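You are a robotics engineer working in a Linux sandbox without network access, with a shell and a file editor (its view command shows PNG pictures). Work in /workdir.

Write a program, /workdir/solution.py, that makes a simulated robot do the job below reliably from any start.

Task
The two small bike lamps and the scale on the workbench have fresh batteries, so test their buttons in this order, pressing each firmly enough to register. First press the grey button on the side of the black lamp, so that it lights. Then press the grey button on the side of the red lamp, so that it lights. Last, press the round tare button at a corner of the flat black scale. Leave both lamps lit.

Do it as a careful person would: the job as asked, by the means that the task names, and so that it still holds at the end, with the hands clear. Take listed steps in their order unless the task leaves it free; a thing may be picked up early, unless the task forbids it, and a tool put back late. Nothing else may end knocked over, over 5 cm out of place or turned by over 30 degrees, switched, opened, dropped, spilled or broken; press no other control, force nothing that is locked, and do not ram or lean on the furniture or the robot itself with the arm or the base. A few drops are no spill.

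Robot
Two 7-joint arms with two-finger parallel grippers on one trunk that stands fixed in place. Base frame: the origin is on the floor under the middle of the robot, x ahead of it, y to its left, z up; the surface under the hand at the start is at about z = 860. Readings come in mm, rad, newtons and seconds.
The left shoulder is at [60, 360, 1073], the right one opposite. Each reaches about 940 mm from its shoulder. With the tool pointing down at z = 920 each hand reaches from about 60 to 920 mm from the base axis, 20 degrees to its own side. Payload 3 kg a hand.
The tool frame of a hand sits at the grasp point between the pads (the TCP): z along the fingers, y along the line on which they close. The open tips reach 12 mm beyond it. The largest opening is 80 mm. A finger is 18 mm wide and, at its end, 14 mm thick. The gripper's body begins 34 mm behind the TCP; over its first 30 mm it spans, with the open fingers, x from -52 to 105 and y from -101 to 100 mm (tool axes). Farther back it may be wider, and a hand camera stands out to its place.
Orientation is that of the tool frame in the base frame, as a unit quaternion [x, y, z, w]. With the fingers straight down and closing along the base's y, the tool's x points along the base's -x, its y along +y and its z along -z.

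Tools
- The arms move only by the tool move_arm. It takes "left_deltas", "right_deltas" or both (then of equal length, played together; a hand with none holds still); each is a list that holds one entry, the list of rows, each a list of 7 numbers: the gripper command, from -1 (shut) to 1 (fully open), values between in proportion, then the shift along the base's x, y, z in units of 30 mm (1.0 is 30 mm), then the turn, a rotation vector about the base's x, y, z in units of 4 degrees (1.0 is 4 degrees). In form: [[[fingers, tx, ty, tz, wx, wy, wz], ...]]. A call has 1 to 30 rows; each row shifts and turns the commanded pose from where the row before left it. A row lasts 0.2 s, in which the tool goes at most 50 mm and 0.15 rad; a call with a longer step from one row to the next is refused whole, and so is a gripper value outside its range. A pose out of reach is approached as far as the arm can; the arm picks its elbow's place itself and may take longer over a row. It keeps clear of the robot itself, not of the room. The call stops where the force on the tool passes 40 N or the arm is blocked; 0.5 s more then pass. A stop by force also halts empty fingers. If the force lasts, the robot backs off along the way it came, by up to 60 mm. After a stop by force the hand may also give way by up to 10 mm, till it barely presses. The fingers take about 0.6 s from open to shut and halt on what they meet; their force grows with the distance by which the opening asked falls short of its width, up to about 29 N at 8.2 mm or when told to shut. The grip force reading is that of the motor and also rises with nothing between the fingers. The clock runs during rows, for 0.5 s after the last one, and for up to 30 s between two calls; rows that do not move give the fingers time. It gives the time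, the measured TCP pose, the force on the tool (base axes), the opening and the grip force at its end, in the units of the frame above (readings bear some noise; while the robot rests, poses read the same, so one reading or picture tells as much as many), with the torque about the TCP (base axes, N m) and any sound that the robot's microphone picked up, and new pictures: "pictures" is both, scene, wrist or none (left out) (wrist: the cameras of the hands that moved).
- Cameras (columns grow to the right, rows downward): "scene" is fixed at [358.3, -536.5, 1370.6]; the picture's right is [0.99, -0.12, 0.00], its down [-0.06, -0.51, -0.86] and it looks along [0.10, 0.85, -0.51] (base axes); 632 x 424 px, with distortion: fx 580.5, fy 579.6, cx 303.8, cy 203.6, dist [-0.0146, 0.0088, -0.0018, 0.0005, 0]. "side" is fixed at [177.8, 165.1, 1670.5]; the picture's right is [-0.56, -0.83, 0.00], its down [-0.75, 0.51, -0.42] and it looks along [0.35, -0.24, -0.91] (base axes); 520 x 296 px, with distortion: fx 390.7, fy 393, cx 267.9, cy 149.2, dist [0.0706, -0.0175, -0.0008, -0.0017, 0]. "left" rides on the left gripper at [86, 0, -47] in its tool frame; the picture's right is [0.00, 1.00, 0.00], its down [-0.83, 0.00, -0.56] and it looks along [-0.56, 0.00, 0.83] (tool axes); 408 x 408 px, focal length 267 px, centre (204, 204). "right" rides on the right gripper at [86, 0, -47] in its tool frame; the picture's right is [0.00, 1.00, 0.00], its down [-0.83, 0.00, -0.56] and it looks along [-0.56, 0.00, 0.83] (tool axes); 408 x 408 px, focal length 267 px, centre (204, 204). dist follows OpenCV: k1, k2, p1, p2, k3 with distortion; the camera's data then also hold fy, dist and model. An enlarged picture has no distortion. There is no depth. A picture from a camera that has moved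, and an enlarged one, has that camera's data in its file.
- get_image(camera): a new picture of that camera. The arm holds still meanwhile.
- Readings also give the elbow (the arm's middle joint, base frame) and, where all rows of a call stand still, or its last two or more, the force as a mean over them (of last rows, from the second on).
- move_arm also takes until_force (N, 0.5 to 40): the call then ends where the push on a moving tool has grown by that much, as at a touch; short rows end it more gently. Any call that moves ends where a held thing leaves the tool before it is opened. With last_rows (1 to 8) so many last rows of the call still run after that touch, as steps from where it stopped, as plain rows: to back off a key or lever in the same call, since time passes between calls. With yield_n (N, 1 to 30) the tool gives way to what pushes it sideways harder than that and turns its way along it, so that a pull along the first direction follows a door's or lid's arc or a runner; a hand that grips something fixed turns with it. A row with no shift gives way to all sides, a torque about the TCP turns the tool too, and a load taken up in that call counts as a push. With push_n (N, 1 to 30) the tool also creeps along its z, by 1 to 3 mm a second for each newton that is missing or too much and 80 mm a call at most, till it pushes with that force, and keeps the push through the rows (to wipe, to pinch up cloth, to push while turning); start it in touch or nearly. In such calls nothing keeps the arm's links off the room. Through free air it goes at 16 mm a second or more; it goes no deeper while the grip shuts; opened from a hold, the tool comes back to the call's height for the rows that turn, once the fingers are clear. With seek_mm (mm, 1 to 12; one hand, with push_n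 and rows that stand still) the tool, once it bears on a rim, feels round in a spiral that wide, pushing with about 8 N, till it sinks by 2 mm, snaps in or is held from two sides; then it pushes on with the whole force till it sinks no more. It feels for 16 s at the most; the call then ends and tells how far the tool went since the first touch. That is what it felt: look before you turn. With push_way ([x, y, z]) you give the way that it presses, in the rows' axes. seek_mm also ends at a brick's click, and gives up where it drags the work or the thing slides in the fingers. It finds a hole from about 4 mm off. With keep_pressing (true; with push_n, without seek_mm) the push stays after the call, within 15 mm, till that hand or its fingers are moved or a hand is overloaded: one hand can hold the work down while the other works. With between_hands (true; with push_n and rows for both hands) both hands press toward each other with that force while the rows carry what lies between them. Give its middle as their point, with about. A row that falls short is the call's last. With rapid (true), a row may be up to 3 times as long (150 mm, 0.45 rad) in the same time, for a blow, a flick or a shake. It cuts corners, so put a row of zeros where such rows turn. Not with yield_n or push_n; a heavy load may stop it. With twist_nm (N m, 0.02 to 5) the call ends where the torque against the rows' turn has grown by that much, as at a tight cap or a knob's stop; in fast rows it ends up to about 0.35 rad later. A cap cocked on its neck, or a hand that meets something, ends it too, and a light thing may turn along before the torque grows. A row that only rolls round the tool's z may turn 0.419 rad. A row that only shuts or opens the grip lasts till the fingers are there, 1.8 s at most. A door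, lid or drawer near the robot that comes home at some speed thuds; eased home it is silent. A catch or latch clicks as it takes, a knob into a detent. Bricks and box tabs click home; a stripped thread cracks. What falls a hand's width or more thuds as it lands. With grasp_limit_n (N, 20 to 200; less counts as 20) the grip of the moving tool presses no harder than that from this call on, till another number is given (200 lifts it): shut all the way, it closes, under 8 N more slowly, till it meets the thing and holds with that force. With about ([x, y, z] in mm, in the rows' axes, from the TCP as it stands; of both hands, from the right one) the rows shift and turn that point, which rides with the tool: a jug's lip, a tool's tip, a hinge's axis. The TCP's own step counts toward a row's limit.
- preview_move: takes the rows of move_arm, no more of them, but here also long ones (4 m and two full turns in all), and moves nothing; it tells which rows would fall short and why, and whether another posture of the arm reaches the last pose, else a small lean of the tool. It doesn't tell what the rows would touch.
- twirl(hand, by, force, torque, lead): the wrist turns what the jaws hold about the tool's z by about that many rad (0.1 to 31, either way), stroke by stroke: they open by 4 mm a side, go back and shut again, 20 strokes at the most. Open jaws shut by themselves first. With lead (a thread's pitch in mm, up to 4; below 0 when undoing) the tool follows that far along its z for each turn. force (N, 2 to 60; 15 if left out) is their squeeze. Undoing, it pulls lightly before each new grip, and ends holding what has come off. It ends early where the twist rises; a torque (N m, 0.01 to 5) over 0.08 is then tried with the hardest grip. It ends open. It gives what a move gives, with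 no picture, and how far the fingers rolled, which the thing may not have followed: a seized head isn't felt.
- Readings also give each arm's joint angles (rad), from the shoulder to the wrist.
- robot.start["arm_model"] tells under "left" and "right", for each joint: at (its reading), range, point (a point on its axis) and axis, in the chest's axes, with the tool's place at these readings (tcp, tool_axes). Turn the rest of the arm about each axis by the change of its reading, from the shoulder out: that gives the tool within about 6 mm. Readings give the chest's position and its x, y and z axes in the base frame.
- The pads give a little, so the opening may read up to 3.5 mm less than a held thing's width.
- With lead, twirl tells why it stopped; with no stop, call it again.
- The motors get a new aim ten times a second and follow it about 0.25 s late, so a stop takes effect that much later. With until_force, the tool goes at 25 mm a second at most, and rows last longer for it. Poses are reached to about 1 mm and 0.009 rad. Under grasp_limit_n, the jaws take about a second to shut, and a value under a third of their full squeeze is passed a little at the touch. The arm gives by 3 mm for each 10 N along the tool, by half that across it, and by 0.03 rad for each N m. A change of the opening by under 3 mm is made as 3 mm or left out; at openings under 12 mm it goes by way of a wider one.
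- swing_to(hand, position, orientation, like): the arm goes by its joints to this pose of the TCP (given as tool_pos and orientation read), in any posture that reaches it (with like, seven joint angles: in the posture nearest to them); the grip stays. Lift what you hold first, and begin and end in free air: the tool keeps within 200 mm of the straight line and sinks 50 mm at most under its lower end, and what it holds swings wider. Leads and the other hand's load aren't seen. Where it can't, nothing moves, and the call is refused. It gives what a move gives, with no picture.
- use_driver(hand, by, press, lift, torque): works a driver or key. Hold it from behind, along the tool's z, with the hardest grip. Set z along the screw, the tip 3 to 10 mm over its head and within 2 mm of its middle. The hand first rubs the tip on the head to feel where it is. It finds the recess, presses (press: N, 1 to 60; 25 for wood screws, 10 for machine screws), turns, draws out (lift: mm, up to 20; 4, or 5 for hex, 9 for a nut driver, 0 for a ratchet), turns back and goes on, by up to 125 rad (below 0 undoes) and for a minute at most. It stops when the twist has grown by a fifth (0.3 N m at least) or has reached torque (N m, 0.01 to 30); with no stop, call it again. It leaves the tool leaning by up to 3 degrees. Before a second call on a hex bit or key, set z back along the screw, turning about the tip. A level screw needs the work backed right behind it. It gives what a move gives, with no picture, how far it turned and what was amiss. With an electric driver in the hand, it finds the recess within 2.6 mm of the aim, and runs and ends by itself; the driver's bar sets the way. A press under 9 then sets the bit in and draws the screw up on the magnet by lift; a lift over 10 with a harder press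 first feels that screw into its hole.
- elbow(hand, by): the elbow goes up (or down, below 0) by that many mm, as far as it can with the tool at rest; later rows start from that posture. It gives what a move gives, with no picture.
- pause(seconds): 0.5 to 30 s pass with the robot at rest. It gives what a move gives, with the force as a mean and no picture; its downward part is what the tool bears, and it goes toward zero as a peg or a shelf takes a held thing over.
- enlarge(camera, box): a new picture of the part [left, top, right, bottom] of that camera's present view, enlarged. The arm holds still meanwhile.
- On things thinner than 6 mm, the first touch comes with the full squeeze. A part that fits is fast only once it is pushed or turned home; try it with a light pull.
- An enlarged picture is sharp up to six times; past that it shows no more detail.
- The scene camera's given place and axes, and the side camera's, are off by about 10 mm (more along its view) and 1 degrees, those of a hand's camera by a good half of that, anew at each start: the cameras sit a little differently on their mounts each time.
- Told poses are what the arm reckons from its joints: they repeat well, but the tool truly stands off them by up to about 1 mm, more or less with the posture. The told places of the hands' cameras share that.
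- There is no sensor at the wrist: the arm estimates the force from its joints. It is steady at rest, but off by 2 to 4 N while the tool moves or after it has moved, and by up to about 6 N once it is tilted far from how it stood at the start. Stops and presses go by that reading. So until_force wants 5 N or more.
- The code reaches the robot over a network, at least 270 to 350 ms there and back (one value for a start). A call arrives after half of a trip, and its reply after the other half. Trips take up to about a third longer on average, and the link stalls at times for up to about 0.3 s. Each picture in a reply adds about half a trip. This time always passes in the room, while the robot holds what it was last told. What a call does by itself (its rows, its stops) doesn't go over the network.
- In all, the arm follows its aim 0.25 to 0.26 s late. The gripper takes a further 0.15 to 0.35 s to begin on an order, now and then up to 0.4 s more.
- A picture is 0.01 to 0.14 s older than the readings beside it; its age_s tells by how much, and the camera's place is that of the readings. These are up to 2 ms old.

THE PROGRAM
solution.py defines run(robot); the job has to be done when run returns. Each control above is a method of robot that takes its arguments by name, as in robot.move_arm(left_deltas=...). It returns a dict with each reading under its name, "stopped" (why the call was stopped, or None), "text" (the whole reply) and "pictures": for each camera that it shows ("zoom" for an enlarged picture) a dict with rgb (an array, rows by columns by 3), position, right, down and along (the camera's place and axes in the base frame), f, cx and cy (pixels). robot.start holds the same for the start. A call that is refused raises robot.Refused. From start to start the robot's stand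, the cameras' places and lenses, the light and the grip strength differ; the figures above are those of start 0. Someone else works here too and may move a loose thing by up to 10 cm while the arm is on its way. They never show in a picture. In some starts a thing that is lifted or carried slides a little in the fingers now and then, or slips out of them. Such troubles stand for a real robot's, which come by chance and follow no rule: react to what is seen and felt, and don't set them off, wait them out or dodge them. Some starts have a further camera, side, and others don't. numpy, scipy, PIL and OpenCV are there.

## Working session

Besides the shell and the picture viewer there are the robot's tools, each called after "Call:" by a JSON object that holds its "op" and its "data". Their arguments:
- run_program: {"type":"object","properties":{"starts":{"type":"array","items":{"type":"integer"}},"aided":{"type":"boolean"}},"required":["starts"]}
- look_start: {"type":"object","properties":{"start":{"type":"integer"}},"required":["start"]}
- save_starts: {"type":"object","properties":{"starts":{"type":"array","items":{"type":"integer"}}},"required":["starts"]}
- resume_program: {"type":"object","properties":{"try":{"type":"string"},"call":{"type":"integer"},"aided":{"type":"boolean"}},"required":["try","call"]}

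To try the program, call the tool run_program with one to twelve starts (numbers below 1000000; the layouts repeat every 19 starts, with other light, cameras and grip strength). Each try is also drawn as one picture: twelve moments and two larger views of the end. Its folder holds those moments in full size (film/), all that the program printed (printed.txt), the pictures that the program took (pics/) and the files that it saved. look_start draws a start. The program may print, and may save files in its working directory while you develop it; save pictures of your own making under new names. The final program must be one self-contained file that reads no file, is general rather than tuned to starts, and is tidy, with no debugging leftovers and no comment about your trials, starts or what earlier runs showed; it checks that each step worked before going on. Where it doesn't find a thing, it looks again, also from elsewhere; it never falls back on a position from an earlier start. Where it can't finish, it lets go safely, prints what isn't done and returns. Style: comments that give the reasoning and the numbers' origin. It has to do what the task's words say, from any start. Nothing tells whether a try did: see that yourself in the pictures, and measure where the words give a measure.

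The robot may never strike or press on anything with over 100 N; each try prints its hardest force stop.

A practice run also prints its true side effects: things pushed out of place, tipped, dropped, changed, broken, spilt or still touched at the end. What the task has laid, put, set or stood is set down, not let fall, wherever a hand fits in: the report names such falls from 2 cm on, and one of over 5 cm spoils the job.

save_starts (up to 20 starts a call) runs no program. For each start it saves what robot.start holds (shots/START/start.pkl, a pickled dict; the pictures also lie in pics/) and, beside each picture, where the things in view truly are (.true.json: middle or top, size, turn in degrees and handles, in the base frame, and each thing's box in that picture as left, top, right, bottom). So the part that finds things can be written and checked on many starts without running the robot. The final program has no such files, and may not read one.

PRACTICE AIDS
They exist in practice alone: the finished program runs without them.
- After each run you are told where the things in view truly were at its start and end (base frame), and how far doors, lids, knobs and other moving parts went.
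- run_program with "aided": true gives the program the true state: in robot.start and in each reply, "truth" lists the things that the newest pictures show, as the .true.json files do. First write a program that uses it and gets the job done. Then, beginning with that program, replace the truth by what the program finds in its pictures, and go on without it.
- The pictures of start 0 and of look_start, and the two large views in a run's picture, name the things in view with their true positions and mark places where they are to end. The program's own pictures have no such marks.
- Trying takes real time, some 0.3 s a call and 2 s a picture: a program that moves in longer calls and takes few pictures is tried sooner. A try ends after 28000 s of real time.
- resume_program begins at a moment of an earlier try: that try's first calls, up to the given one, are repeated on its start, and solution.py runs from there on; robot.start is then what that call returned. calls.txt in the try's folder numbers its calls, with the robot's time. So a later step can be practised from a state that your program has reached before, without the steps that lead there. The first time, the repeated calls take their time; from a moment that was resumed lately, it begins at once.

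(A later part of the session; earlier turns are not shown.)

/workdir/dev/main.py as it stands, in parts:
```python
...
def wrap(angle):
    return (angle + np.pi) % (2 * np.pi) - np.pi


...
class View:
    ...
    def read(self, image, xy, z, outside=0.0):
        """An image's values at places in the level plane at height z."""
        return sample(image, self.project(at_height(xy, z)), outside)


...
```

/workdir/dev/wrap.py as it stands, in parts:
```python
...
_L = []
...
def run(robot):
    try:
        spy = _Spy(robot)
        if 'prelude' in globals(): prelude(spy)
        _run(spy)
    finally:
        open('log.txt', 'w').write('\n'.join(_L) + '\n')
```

Call:
{"op": "run_program", "data": {"starts": [2,3,7], "aided": true}}

```text
start 2: the program crashed; ended at 11 s after 6 calls; force stops 0; side effects: none; picture: runs/015_start2/film.png
truly, at the start (base frame, mm): front lamp button middle [605.0, 0.0, 912.0], slid to -0.0 (shut 0.0, open 2.0); rear lamp button middle [645.0, -140.0, 912.0], slid to -0.0 (shut 0.0, open 2.0); kitchen scale tare button middle [594.0, 115.0, 879.0], slid to -0.0 (shut 0.0, open 2.0); kitchen scale middle [680.0, 170.0, 869.0], turned -90.0 degrees; brake lever screw middle [773.0, 319.0, 881.0], turned to 0.0 degrees (shut -720.0, open 760.0); brake lever arm middle [775.0, 257.0, 867.0], turned to -0.0 degrees (shut 0.0, open 32.0); brake lever middle [788.0, 323.0, 868.0], turned -164.0 degrees; rear bike lamp middle [669.0, -140.0, 904.0], turned -90.0 degrees; front bike lamp middle [629.0, 0.0, 904.0], turned -90.0 degrees; rack clamp middle [899.0, 282.0, 867.0], turned -60.0 degrees; rack clamp bolt middle [909.0, 266.0, 879.0], turned to 0.0 degrees (shut -720.0, open 760.0); handlebar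 stem middle [836.0, 494.0, 880.0], turned -78.0 degrees; spare crank arm middle [921.0, 463.0, 870.0], turned -96.0 degrees; tube drawer middle [691.0, 30.0, 734.0], slid to 0.0 (shut 0.0, open 340.0)
truly, at the end (base frame, mm): front lamp button middle [605.0, 0.0, 912.0], slid to -0.0 (shut 0.0, open 2.0); rear lamp button middle [645.0, -140.0, 912.0], slid to -0.0 (shut 0.0, open 2.0); kitchen scale tare button middle [594.0, 115.0, 879.0], slid to -0.0 (shut 0.0, open 2.0); front bike lamp middle [629.0, 0.0, 904.0], turned -90.0 degrees; rear bike lamp middle [669.0, -140.0, 904.0], turned -90.0 degrees; kitchen scale middle [680.0, 170.0, 869.0], turned -90.0 degrees
truly, parts that move: front lamp button slides from 0 (shut) to 2 (open) mm: -0 at the start, -0 to -0 on the way, -0 at the end; rear lamp button slides from 0 (shut) to 2 (open) mm: -0 at the start, -0 to -0 on the way, -0 at the end; kitchen scale tare button slides from 0 (shut) to 2 (open) mm: -0 at the start, -0 to -0 on the way, -0 at the end; brake lever screw turns from -720 (shut) to 760 (open) degrees: 0 at the start, 0 to 0 on the way, 0 at the end; brake lever arm turns from 0 (shut) to 32 (open) degrees: -0 at the start, -0 to -0 on the way, -0 at the end; rack clamp bolt turns from -720 (shut) to 760 (open) degrees: 0 at the start, 0 to 0 on the way, 0 at the end; tube drawer slides from 0 (shut) to 340 (open) mm: 0 at the start, 0 to 0 on the way, 0 at the end
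Traceback (most recent call last):
numpy._core._exceptions._UFuncOutputCastingError: Cannot cast ufunc 'multiply' output from dtype('float64') to dtype('bool') with casting rule 'same_kind'

During handling of the above exception, another exception occurred:

Traceback (most recent call last):
  File "solution.py", line 752, in run
    _run(spy)
    ~~~~^^^^^
  File "solution.py", line 703, in run
    while steps and job.do(*steps[0]):
                    ~~~~~~^^^^^^^^^^^
  File "solution.py", line 687, in do
    step(name, attempt)
    ~~~~^^^^^^^^^^^^^^^
  File "solution.py", line 661, in light
    hand, lamp = self.hover(name, self.search(name, attempt))
                                  ~~~~~~~~~~~^^^^^^^^^^^^^^^
  File "solution.py", line 594, in search
    found = self.survey(hand, LOOKOUTS[(attempt + k) % len(LOOKOUTS)])
  File "solution.py", line 584, in survey
    found = {name: find(view, name) for name in (*LAMPS, "tare button")}
                   ~~~~^^^^^^^^^^^^
  File "solution.py", line 746, in find
    _L.append(f"   find {name}: {None if t is None else [np.round(x, 2).tolist() for x in t]} {e}")
                                                         ~~~~~~~~^^^^^^
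numpy._core._exceptions._UFuncOutputCastingError: Cannot cast ufunc 'multiply' output from dtype('float64') to dtype('bool') with casting rule 'same_kind'

start 3: the program crashed; ended at 9 s after 6 calls; force stops 0; side effects: none; picture: runs/015_start3/film.png
truly, at the start (base frame, mm): front lamp button middle [555.0, 50.0, 912.0], slid to -0.0 (shut 0.0, open 2.0); rear lamp button middle [595.0, -90.0, 912.0], slid to -0.0 (shut 0.0, open 2.0); kitchen scale tare button middle [544.0, 165.0, 879.0], slid to -0.0 (shut 0.0, open 2.0); kitchen scale middle [630.0, 220.0, 869.0], turned -90.0 degrees; brake lever screw middle [723.0, 369.0, 881.0], turned to 0.0 degrees (shut -720.0, open 760.0); brake lever arm middle [725.0, 307.0, 867.0], turned to -0.0 degrees (shut 0.0, open 32.0); rear bike lamp middle [619.0, -90.0, 904.0], turned -90.0 degrees; brake lever middle [738.0, 374.0, 868.0], turned -164.0 degrees; front bike lamp middle [579.0, 50.0, 904.0], turned -90.0 degrees; stem bolt middle [799.0, 483.0, 905.0], turned to 0.0 degrees (shut -720.0, open 760.0); rack clamp bolt middle [858.0, 317.0, 879.0], turned to 0.0 degrees (shut -720.0, open 760.0); rack clamp middle [849.0, 333.0, 867.0], turned -60.0 degrees; grease tin middle [785.0, -310.0, 871.0], turned -90.0 degrees; sanding block middle [800.0, -190.0, 875.0], turned 0.0 degrees; handlebar stem middle [786.0, 544.0, 880.0], turned -78.0 degrees; cleaning brush middle [795.0, -90.0, 877.0], turned -5.0 degrees
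truly, at the end (base frame, mm): front lamp button middle [555.0, 50.0, 912.0], slid to -0.0 (shut 0.0, open 2.0); rear lamp button middle [595.0, -90.0, 912.0], slid to -0.0 (shut 0.0, open 2.0); kitchen scale tare button middle [544.0, 165.0, 879.0], slid to -0.0 (shut 0.0, open 2.0); front bike lamp middle [579.0, 50.0, 904.0], turned -90.0 degrees; rear bike lamp middle [619.0, -90.0, 904.0], turned -90.0 degrees; kitchen scale middle [630.0, 220.0, 869.0], turned -90.0 degrees; sponge middle [790.0, 0.0, 876.0]; paint brush middle [755.0, -510.0, 868.0], turned -86.0 degrees; cleaning brush middle [795.0, -90.0, 877.0], turned -5.0 degrees
truly, parts that move: front lamp button slides from 0 (shut) to 2 (open) mm: -0 at the start, -0 to -0 on the way, -0 at the end; rear lamp button slides from 0 (shut) to 2 (open) mm: -0 at the start, -0 to -0 on the way, -0 at the end; kitchen scale tare button slides from 0 (shut) to 2 (open) mm: -0 at the start, -0 to -0 on the way, -0 at the end; brake lever screw turns from -720 (shut) to 760 (open) degrees: 0 at the start, 0 to 0 on the way, 0 at the end; brake lever arm turns from 0 (shut) to 32 (open) degrees: -0 at the start, -0 to -0 on the way, -0 at the end; stem bolt turns from -720 (shut) to 760 (open) degrees: 0 at the start, 0 to 0 on the way, 0 at the end; rack clamp bolt turns from -720 (shut) to 760 (open) degrees: 0 at the start, 0 to 0 on the way, 0 at the end
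Traceback (most recent call last):
numpy._core._exceptions._UFuncOutputCastingError: Cannot cast ufunc 'multiply' output from dtype('float64') to dtype('bool') with casting rule 'same_kind'

During handling of the above exception, another exception occurred:

Traceback (most recent call last):
  File "solution.py", line 752, in run
    _run(spy)
    ~~~~^^^^^
  File "solution.py", line 703, in run
    while steps and job.do(*steps[0]):
                    ~~~~~~^^^^^^^^^^^
  File "solution.py", line 687, in do
    step(name, attempt)
    ~~~~^^^^^^^^^^^^^^^
  File "solution.py", line 661, in light
    hand, lamp = self.hover(name, self.search(name, attempt))
                                  ~~~~~~~~~~~^^^^^^^^^^^^^^^
  File "solution.py", line 594, in search
    found = self.survey(hand, LOOKOUTS[(attempt + k) % len(LOOKOUTS)])
  File "solution.py", line 584, in survey
    found = {name: find(view, name) for name in (*LAMPS, "tare button")}
                   ~~~~^^^^^^^^^^^^
  File "solution.py", line 746, in find
    _L.append(f"   find {name}: {None if t is None else [np.round(x, 2).tolist() for x in t]} {e}")
                                                         ~~~~~~~~^^^^^^
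numpy._core._exceptions._UFuncOutputCastingError: Cannot cast ufunc 'multiply' output from dtype('float64') to dtype('bool') with casting rule 'same_kind'

start 7: the program crashed; ended at 10 s after 6 calls; force stops 0; side effects: none; picture: runs/015_start7/film.png
truly, at the start (base frame, mm): front lamp button middle [605.0, -50.0, 912.0], slid to -0.0 (shut 0.0, open 2.0); rear lamp button middle [645.0, -190.0, 912.0], slid to -0.0 (shut 0.0, open 2.0); kitchen scale tare button middle [594.0, 65.0, 879.0], slid to -0.0 (shut 0.0, open 2.0); kitchen scale middle [680.0, 120.0, 869.0], turned -90.0 degrees; front bike lamp middle [629.0, -50.0, 904.0], turned -90.0 degrees; brake lever arm middle [775.0, 207.0, 867.0], turned to -0.0 degrees (shut 0.0, open 32.0); rear bike lamp middle [669.0, -190.0, 904.0], turned -90.0 degrees; brake lever screw middle [773.0, 269.0, 881.0], turned to 0.0 degrees (shut -720.0, open 760.0); brake lever middle [788.0, 273.0, 868.0], turned -164.0 degrees; rack clamp bolt middle [909.0, 216.0, 879.0], turned to 0.0 degrees (shut -720.0, open 760.0); rack clamp middle [899.0, 232.0, 867.0], turned -60.0 degrees; sponge middle [840.0, -100.0, 876.0]; stem bolt middle [849.0, 383.0, 905.0], turned to 0.0 degrees (shut -720.0, open 760.0); tube drawer middle [691.0, -20.0, 734.0], slid to 0.0 (shut 0.0, open 340.0); handlebar stem middle [836.0, 444.0, 880.0], turned -78.0 degrees; cleaning brush middle [845.0, -190.0, 877.0], turned -5.0 degrees
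truly, at the end (base frame, mm): front lamp button middle [605.0, -50.0, 912.0], slid to -0.0 (shut 0.0, open 2.0); rear lamp button middle [645.0, -190.0, 912.0], slid to -0.0 (shut 0.0, open 2.0); kitchen scale tare button middle [594.0, 65.0, 879.0], slid to -0.0 (shut 0.0, open 2.0); front bike lamp middle [629.0, -50.0, 904.0], turned -90.0 degrees; kitchen scale middle [680.0, 120.0, 869.0], turned -90.0 degrees; rear bike lamp middle [669.0, -190.0, 904.0], turned -90.0 degrees
truly, parts that move: front lamp button slides from 0 (shut) to 2 (open) mm: -0 at the start, -0 to -0 on the way, -0 at the end; rear lamp button slides from 0 (shut) to 2 (open) mm: -0 at the start, -0 to -0 on the way, -0 at the end; kitchen scale tare button slides from 0 (shut) to 2 (open) mm: -0 at the start, -0 to -0 on the way, -0 at the end; brake lever arm turns from 0 (shut) to 32 (open) degrees: -0 at the start, -0 to -0 on the way, -0 at the end; brake lever screw turns from -720 (shut) to 760 (open) degrees: 0 at the start, 0 to 0 on the way, 0 at the end; rack clamp bolt turns from -720 (shut) to 760 (open) degrees: 0 at the start, 0 to 0 on the way, 0 at the end; stem bolt turns from -720 (shut) to 760 (open) degrees: 0 at the start, 0 to 0 on the way, 0 at the end; tube drawer slides from 0 (shut) to 340 (open) mm: 0 at the start, 0 to 0 on the way, 0 at the end
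Traceback (most recent call last):
numpy._core._exceptions._UFuncOutputCastingError: Cannot cast ufunc 'multiply' output from dtype('float64') to dtype('bool') with casting rule 'same_kind'

During handling of the above exception, another exception occurred:

Traceback (most recent call last):
  File "solution.py", line 752, in run
    _run(spy)
    ~~~~^^^^^
  File "solution.py", line 703, in run
    while steps and job.do(*steps[0]):
                    ~~~~~~^^^^^^^^^^^
  File "solution.py", line 687, in do
    step(name, attempt)
    ~~~~^^^^^^^^^^^^^^^
  File "solution.py", line 661, in light
    hand, lamp = self.hover(name, self.search(name, attempt))
                                  ~~~~~~~~~~~^^^^^^^^^^^^^^^
  File "solution.py", line 594, in search
    found = self.survey(hand, LOOKOUTS[(attempt + k) % len(LOOKOUTS)])
  File "solution.py", line 584, in survey
    found = {name: find(view, name) for name in (*LAMPS, "tare button")}
                   ~~~~^^^^^^^^^^^^
  File "solution.py", line 746, in find
    _L.append(f"   find {name}: {None if t is None else [np.round(x, 2).tolist() for x in t]} {e}")
                                                         ~~~~~~~~^^^^^^
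numpy._core._exceptions._UFuncOutputCastingError: Cannot cast ufunc 'multiply' output from dtype('float64') to dtype('bool') with casting rule 'same_kind'
```

```bash
cd /workdir && sed -i 's/\[np.round(x, 2).tolist() for x in t\]/[np.round(np.asarray(x, float), 2).tolist() for x in t]/' dev/wrap.py && python3 - <<'EOF'
s=open('dev/wrap.py').read()
s=s.replace("    finally:\n","    except Exception:\n        import traceback; _L.append(traceback.format_exc()); print('CRASH, see log')\n    finally:\n")
open('dev/wrap.py','w').write(s)
EOF
cat dev/main.py dev/wrap.py > solution.py
```

```text
(no output)
```

Call:
{"op": "run_program", "data": {"starts": [7], "aided": true}}

```text
start 7: the program ran to its end; ended at 142 s after 62 calls; force stops 0; side effects: none; picture: runs/016_start7/film.png
truly, at the start (base frame, mm): front lamp button middle [605.0, -50.0, 912.0], slid to -0.0 (shut 0.0, open 2.0); rear lamp button middle [645.0, -190.0, 912.0], slid to -0.0 (shut 0.0, open 2.0); kitchen scale tare button middle [594.0, 65.0, 879.0], slid to -0.0 (shut 0.0, open 2.0); kitchen scale middle [680.0, 120.0, 869.0], turned -90.0 degrees; front bike lamp middle [629.0, -50.0, 904.0], turned -90.0 degrees; brake lever arm middle [775.0, 207.0, 867.0], turned to -0.0 degrees (shut 0.0, open 32.0); rear bike lamp middle [669.0, -190.0, 904.0], turned -90.0 degrees; brake lever screw middle [773.0, 269.0, 881.0], turned to 0.0 degrees (shut -720.0, open 760.0); brake lever middle [788.0, 273.0, 868.0], turned -164.0 degrees; rack clamp bolt middle [909.0, 216.0, 879.0], turned to 0.0 degrees (shut -720.0, open 760.0); rack clamp middle [899.0, 232.0, 867.0], turned -60.0 degrees; sponge middle [840.0, -100.0, 876.0]; stem bolt middle [849.0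, 383.0, 905.0], turned to 0.0 degrees (shut -720.0, open 760.0); tube drawer middle [691.0, -20.0, 734.0], slid to 0.0 (shut 0.0, open 340.0); handlebar stem middle [836.0, 444.0, 880.0], turned -78.0 degrees; cleaning brush middle [845.0, -190.0, 877.0], turned -5.0 degrees
truly, at the end (base frame, mm): front lamp button middle [607.0, -50.0, 912.0], slid to -0.0 (shut 0.0, open 2.0); rear lamp button middle [642.0, -191.0, 912.0], slid to -0.0 (shut 0.0, open 2.0); kitchen scale tare button middle [594.0, 65.0, 879.0], slid to -0.0 (shut 0.0, open 2.0); rear bike lamp middle [666.0, -190.0, 904.0], turned -89.0 degrees
truly, parts that move: front lamp button slides from 0 (shut) to 2 (open) mm: -0 at the start, -0 to 2 on the way, -0 at the end; rear lamp button slides from 0 (shut) to 2 (open) mm: -0 at the start, -0 to 2 on the way, -0 at the end; kitchen scale tare button slides from 0 (shut) to 2 (open) mm: -0 at the start, -0 to 1.6 on the way, -0 at the end; brake lever arm turns from 0 (shut) to 32 (open) degrees: -0 at the start, -0 to -0 on the way, -0 at the end; brake lever screw turns from -720 (shut) to 760 (open) degrees: 0 at the start, 0 to 0 on the way, 0 at the end; rack clamp bolt turns from -720 (shut) to 760 (open) degrees: 0 at the start, 0 to 0 on the way, 0 at the end; stem bolt turns from -720 (shut) to 760 (open) degrees: 0 at the start, 0 to 0 on the way, 0 at the end; tube drawer slides from 0 (shut) to 340 (open) mm: 0 at the start, 0 to 0 on the way, 0 at the end
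Attempt 1: the red lamp did not light.
```

```bash
cd /workdir && cut -c1-170 $(ls -d runs/*_start7 | tail -1)/log.txt
```

```text
3.1 left n=12 [] -> [429.6, 469.6, 1149.5] F[1.4, -0.2, 0.2] o=80.0 g=0.0  
5.1 right n=6 [] -> [429.4, -469.9, 1150.7] F[-0.6, -0.2, 0.2] o=80.0 g=0.0  
9.6 left n=13 [] -> [499.5, 29.9, 1180.3] F[-0.1, 1.0, -0.5] o=80.0 g=0.1  
   find black lamp: [[620.0, -53.4], -0.06, 0.0] err [ 0.5 -3.4] -3.3
   find red lamp: [[659.5, -194.0], -0.07, 0.0] err [ 0. -4.] -4.0
   find tare button: [[594.66, 61.93], 0.0] err [ 0.7 -3.1]
16.8 left n=18 [] -> [631.2, -54.0, 978.2] F[-0.1, 0.5, 1.3] o=80.0 g=0.0  
   find black lamp: [[621.2, -50.0], -0.03, 0.0] err [1.7 0. ] -1.8
18.6 left n=1 [] -> [631.6, -50.1, 977.8] F[0.1, -0.6, 1.0] o=80.0 g=0.0  
21.7 left n=5 [('until_force', 8)] -> [632.4, -50.0, 920.6] F[-0.6, 1.0, -0.2] o=80.0 g=0.0  
25.4 left n=13 [('until_force', 6)] -> [631.6, -50.3, 913.8] F[-0.4, 0.0, 0.7] o=80.0 g=0.2  stopped in row 11 (left hand): the force on the tool changed by as much as wa
26.4 left n=1 [] -> [631.7, -50.5, 913.8] F[-1.1, 0.2, 3.7] o=80.0 g=0.1  
29.1 left n=2 [('grasp_limit_n', 20)] -> [632.3, -50.6, 913.8] F[-2.2, 1.5, 4.6] o=52.4 g=17.5 click 
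31.0 left n=3 [] -> [632.3, -50.8, 913.8] F[-1.0, 0.9, 3.7] o=80.0 g=0.0  
33.1 left n=6 [] -> [631.5, -50.3, 975.7] F[0.1, 0.8, -1.2] o=80.0 g=0.0  
   find black lamp: [[623.0, -51.2], -0.02, 1.0] err [ 1.5 -0.4] -0.0
39.0 left n=21 [] -> [428.9, 470.3, 1150.5] F[-0.5, -1.1, -0.3] o=80.0 g=0.0  
42.5 right n=13 [] -> [499.4, -30.0, 1180.8] F[-2.8, 0.2, -0.5] o=80.0 g=0.0  
   find black lamp: [[621.0, -52.0], -0.05, 1.0] err [-0.5 -1.2] -1.8
   find red lamp: [[659.7, -191.7], -0.11, 0.0] err [ 0.2 -1.7] -6.1
   find tare button: [[594.5, 63.5], 0.0] err [ 0.5 -1.5]
49.2 right n=17 [] -> [670.1, -192.4, 977.1] F[0.7, 2.0, -0.2] o=80.0 g=0.1  
   find red lamp: [[658.5, -189.1], 0.01, 0.0] err [-1.   0.9] 0.8
51.4 right n=3 [] -> [669.0, -189.3, 978.1] F[-1.8, 1.2, -0.9] o=80.0 g=0.0  
54.6 right n=5 [('until_force', 8)] -> [669.1, -189.0, 921.4] F[-2.5, 1.1, -2.7] o=80.0 g=0.1  
58.4 right n=14 [('until_force', 6)] -> [669.5, -189.1, 913.6] F[-0.7, 0.2, -1.1] o=80.0 g=0.0  stopped in row 12 (right hand): the force on the tool changed by as much a
59.4 right n=1 [] -> [669.7, -189.1, 913.5] F[-1.4, 0.2, 1.7] o=80.0 g=0.0  
62.4 right n=2 [('grasp_limit_n', 20)] -> [669.2, -188.9, 913.6] F[-2.9, 1.8, 2.9] o=52.2 g=16.6 click, click 
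64.9 right n=3 [] -> [669.3, -188.9, 913.7] F[-1.8, 2.0, -1.3] o=80.0 g=0.0  
66.9 right n=6 [] -> [668.7, -189.0, 975.8] F[-2.1, 2.1, -0.6] o=80.0 g=0.0  
   find red lamp: [[657.2, -189.2], 0.01, 0.0] err [-1.3  0.8] 0.8
71.3 right n=14 [] -> [510.1, -220.6, 1149.6] F[-1.4, -0.8, -2.3] o=80.0 g=0.1  
   find black lamp: [[621.8, -50.9], 0.06, 1.0] err [ 0.3 -0.1] 4.3
   find red lamp: [[658.5, -189.5], 0.12, 0.0] err [0.  0.5] 7.0
   find tare button: [[595.12, 63.42], 0.0] err [ 1.1 -1.6]
76.2 right n=14 [] -> [669.2, -188.1, 978.7] F[-4.0, 0.0, -1.4] o=80.0 g=0.1  
   find red lamp: [[656.9, -188.8], 0.01, 0.0] err [-1.6  1.2] 0.8
77.9 right n=1 [] -> [667.4, -189.0, 977.9] F[-2.1, 2.1, -0.8] o=80.0 g=0.1  
81.1 right n=5 [('until_force', 8)] -> [666.8, -188.6, 920.6] F[-2.9, 0.4, 0.2] o=80.0 g=0.0  
84.8 right n=13 [('until_force', 6)] -> [667.3, -188.2, 913.6] F[-1.3, 2.3, 0.1] o=80.0 g=0.0  stopped in row 11 (right hand): the force on the tool changed by as much as
85.8 right n=1 [] -> [667.5, -188.1, 913.6] F[-1.6, 2.4, 3.1] o=80.0 g=0.0  
88.6 right n=2 [('grasp_limit_n', 20)] -> [667.5, -188.5, 913.6] F[-1.2, 3.0, 2.8] o=52.2 g=16.7 click 
90.7 right n=3 [] -> [667.8, -188.3, 913.6] F[-1.9, 1.9, 3.2] o=80.0 g=0.1  
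92.8 right n=6 [] -> [667.1, -189.0, 976.9] F[-1.1, 0.6, -2.3] o=80.0 g=0.1  
   find red lamp: [[654.6, -189.6], 0.05, 1.0] err [-1.9  0.6] 1.8
97.9 right n=18 [] -> [430.6, -470.3, 1148.9] F[-1.5, 0.9, -1.3] o=80.0 g=0.0  
101.4 left n=13 [] -> [500.7, 28.9, 1181.1] F[0.1, 1.4, -1.3] o=80.0 g=0.0  
   find black lamp: [[621.0, -53.7], -0.1, 1.0] err [-0.5 -2.9] -4.7
   find red lamp: [[655.5, -194.1], -0.02, 1.0] err [-1.  -3.9] -1.9
   find tare button: [[595.12, 61.92], 0.0] err [ 1.1 -3.1]
106.3 left n=13 [] -> [595.5, 62.1, 977.3] F[-1.4, -0.3, 1.3] o=80.0 g=0.1  
   find tare button: [[595.04, 64.51], 0.0] err [ 1.  -0.5]
108.1 left n=2 [] -> [594.4, 64.4, 977.8] F[-0.7, 0.3, 0.3] o=80.0 g=0.0  
111.7 left n=1 [] -> [594.6, 64.4, 977.7] F[-0.8, 0.4, 0.2] o=0.0 g=15.6  
115.6 left n=7 [('until_force', 8)] -> [594.4, 64.4, 900.3] F[-0.8, 0.3, 1.4] o=0.0 g=15.2  
119.8 left n=17 [('until_force', 15)] -> [594.5, 64.6, 891.2] F[-0.1, 0.7, 4.1] o=0.0 g=15.7 click stopped in row 16 (left hand): the force on the tool changed by as much
122.2 left n=8 [] -> [594.3, 64.5, 976.6] F[-0.1, 1.2, -0.9] o=0.0 g=15.7  
123.9 left n=1 [] -> [594.3, 64.3, 976.5] F[-0.3, 1.2, -0.9] o=79.4 g=0.1  
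   find tare button: [[595.0, 64.5], 1.0] err [ 1.  -0.5]
128.0 left n=13 [] -> [500.2, 30.4, 1180.0] F[-0.5, 0.8, 0.4] o=79.4 g=0.1  
   find black lamp: [[621.0, -53.7], -0.1, 1.0] err [-0.5 -2.9] -4.8
   find red lamp: [[655.5, -194.0], -0.07, 1.0] err [-1.  -3.8] -4.8
   find tare button: [[594.04, 62.01], 1.0] err [ 0. -3.]
132.7 left n=13 [] -> [429.6, 469.9, 1149.8] F[0.1, 1.4, 1.1] o=79.4 g=0.1  
136.2 right n=13 [] -> [500.0, -29.1, 1179.9] F[-1.3, 2.8, -1.4] o=80.0 g=0.0  
   find black lamp: [[621.0, -51.7], -0.05, 1.0] err [-0.5 -0.9] -1.8
   find red lamp: [[656.4, -192.2], -0.1, 1.0] err [-0.1 -2. ] -6.9
   find tare button: [[593.16, 63.43], 1.0] err [-0.8 -1.6]
141.4 right n=13 [] -> [429.6, -469.7, 1149.8] F[-3.4, 1.5, -1.5] o=80.0 g=0.0  
```

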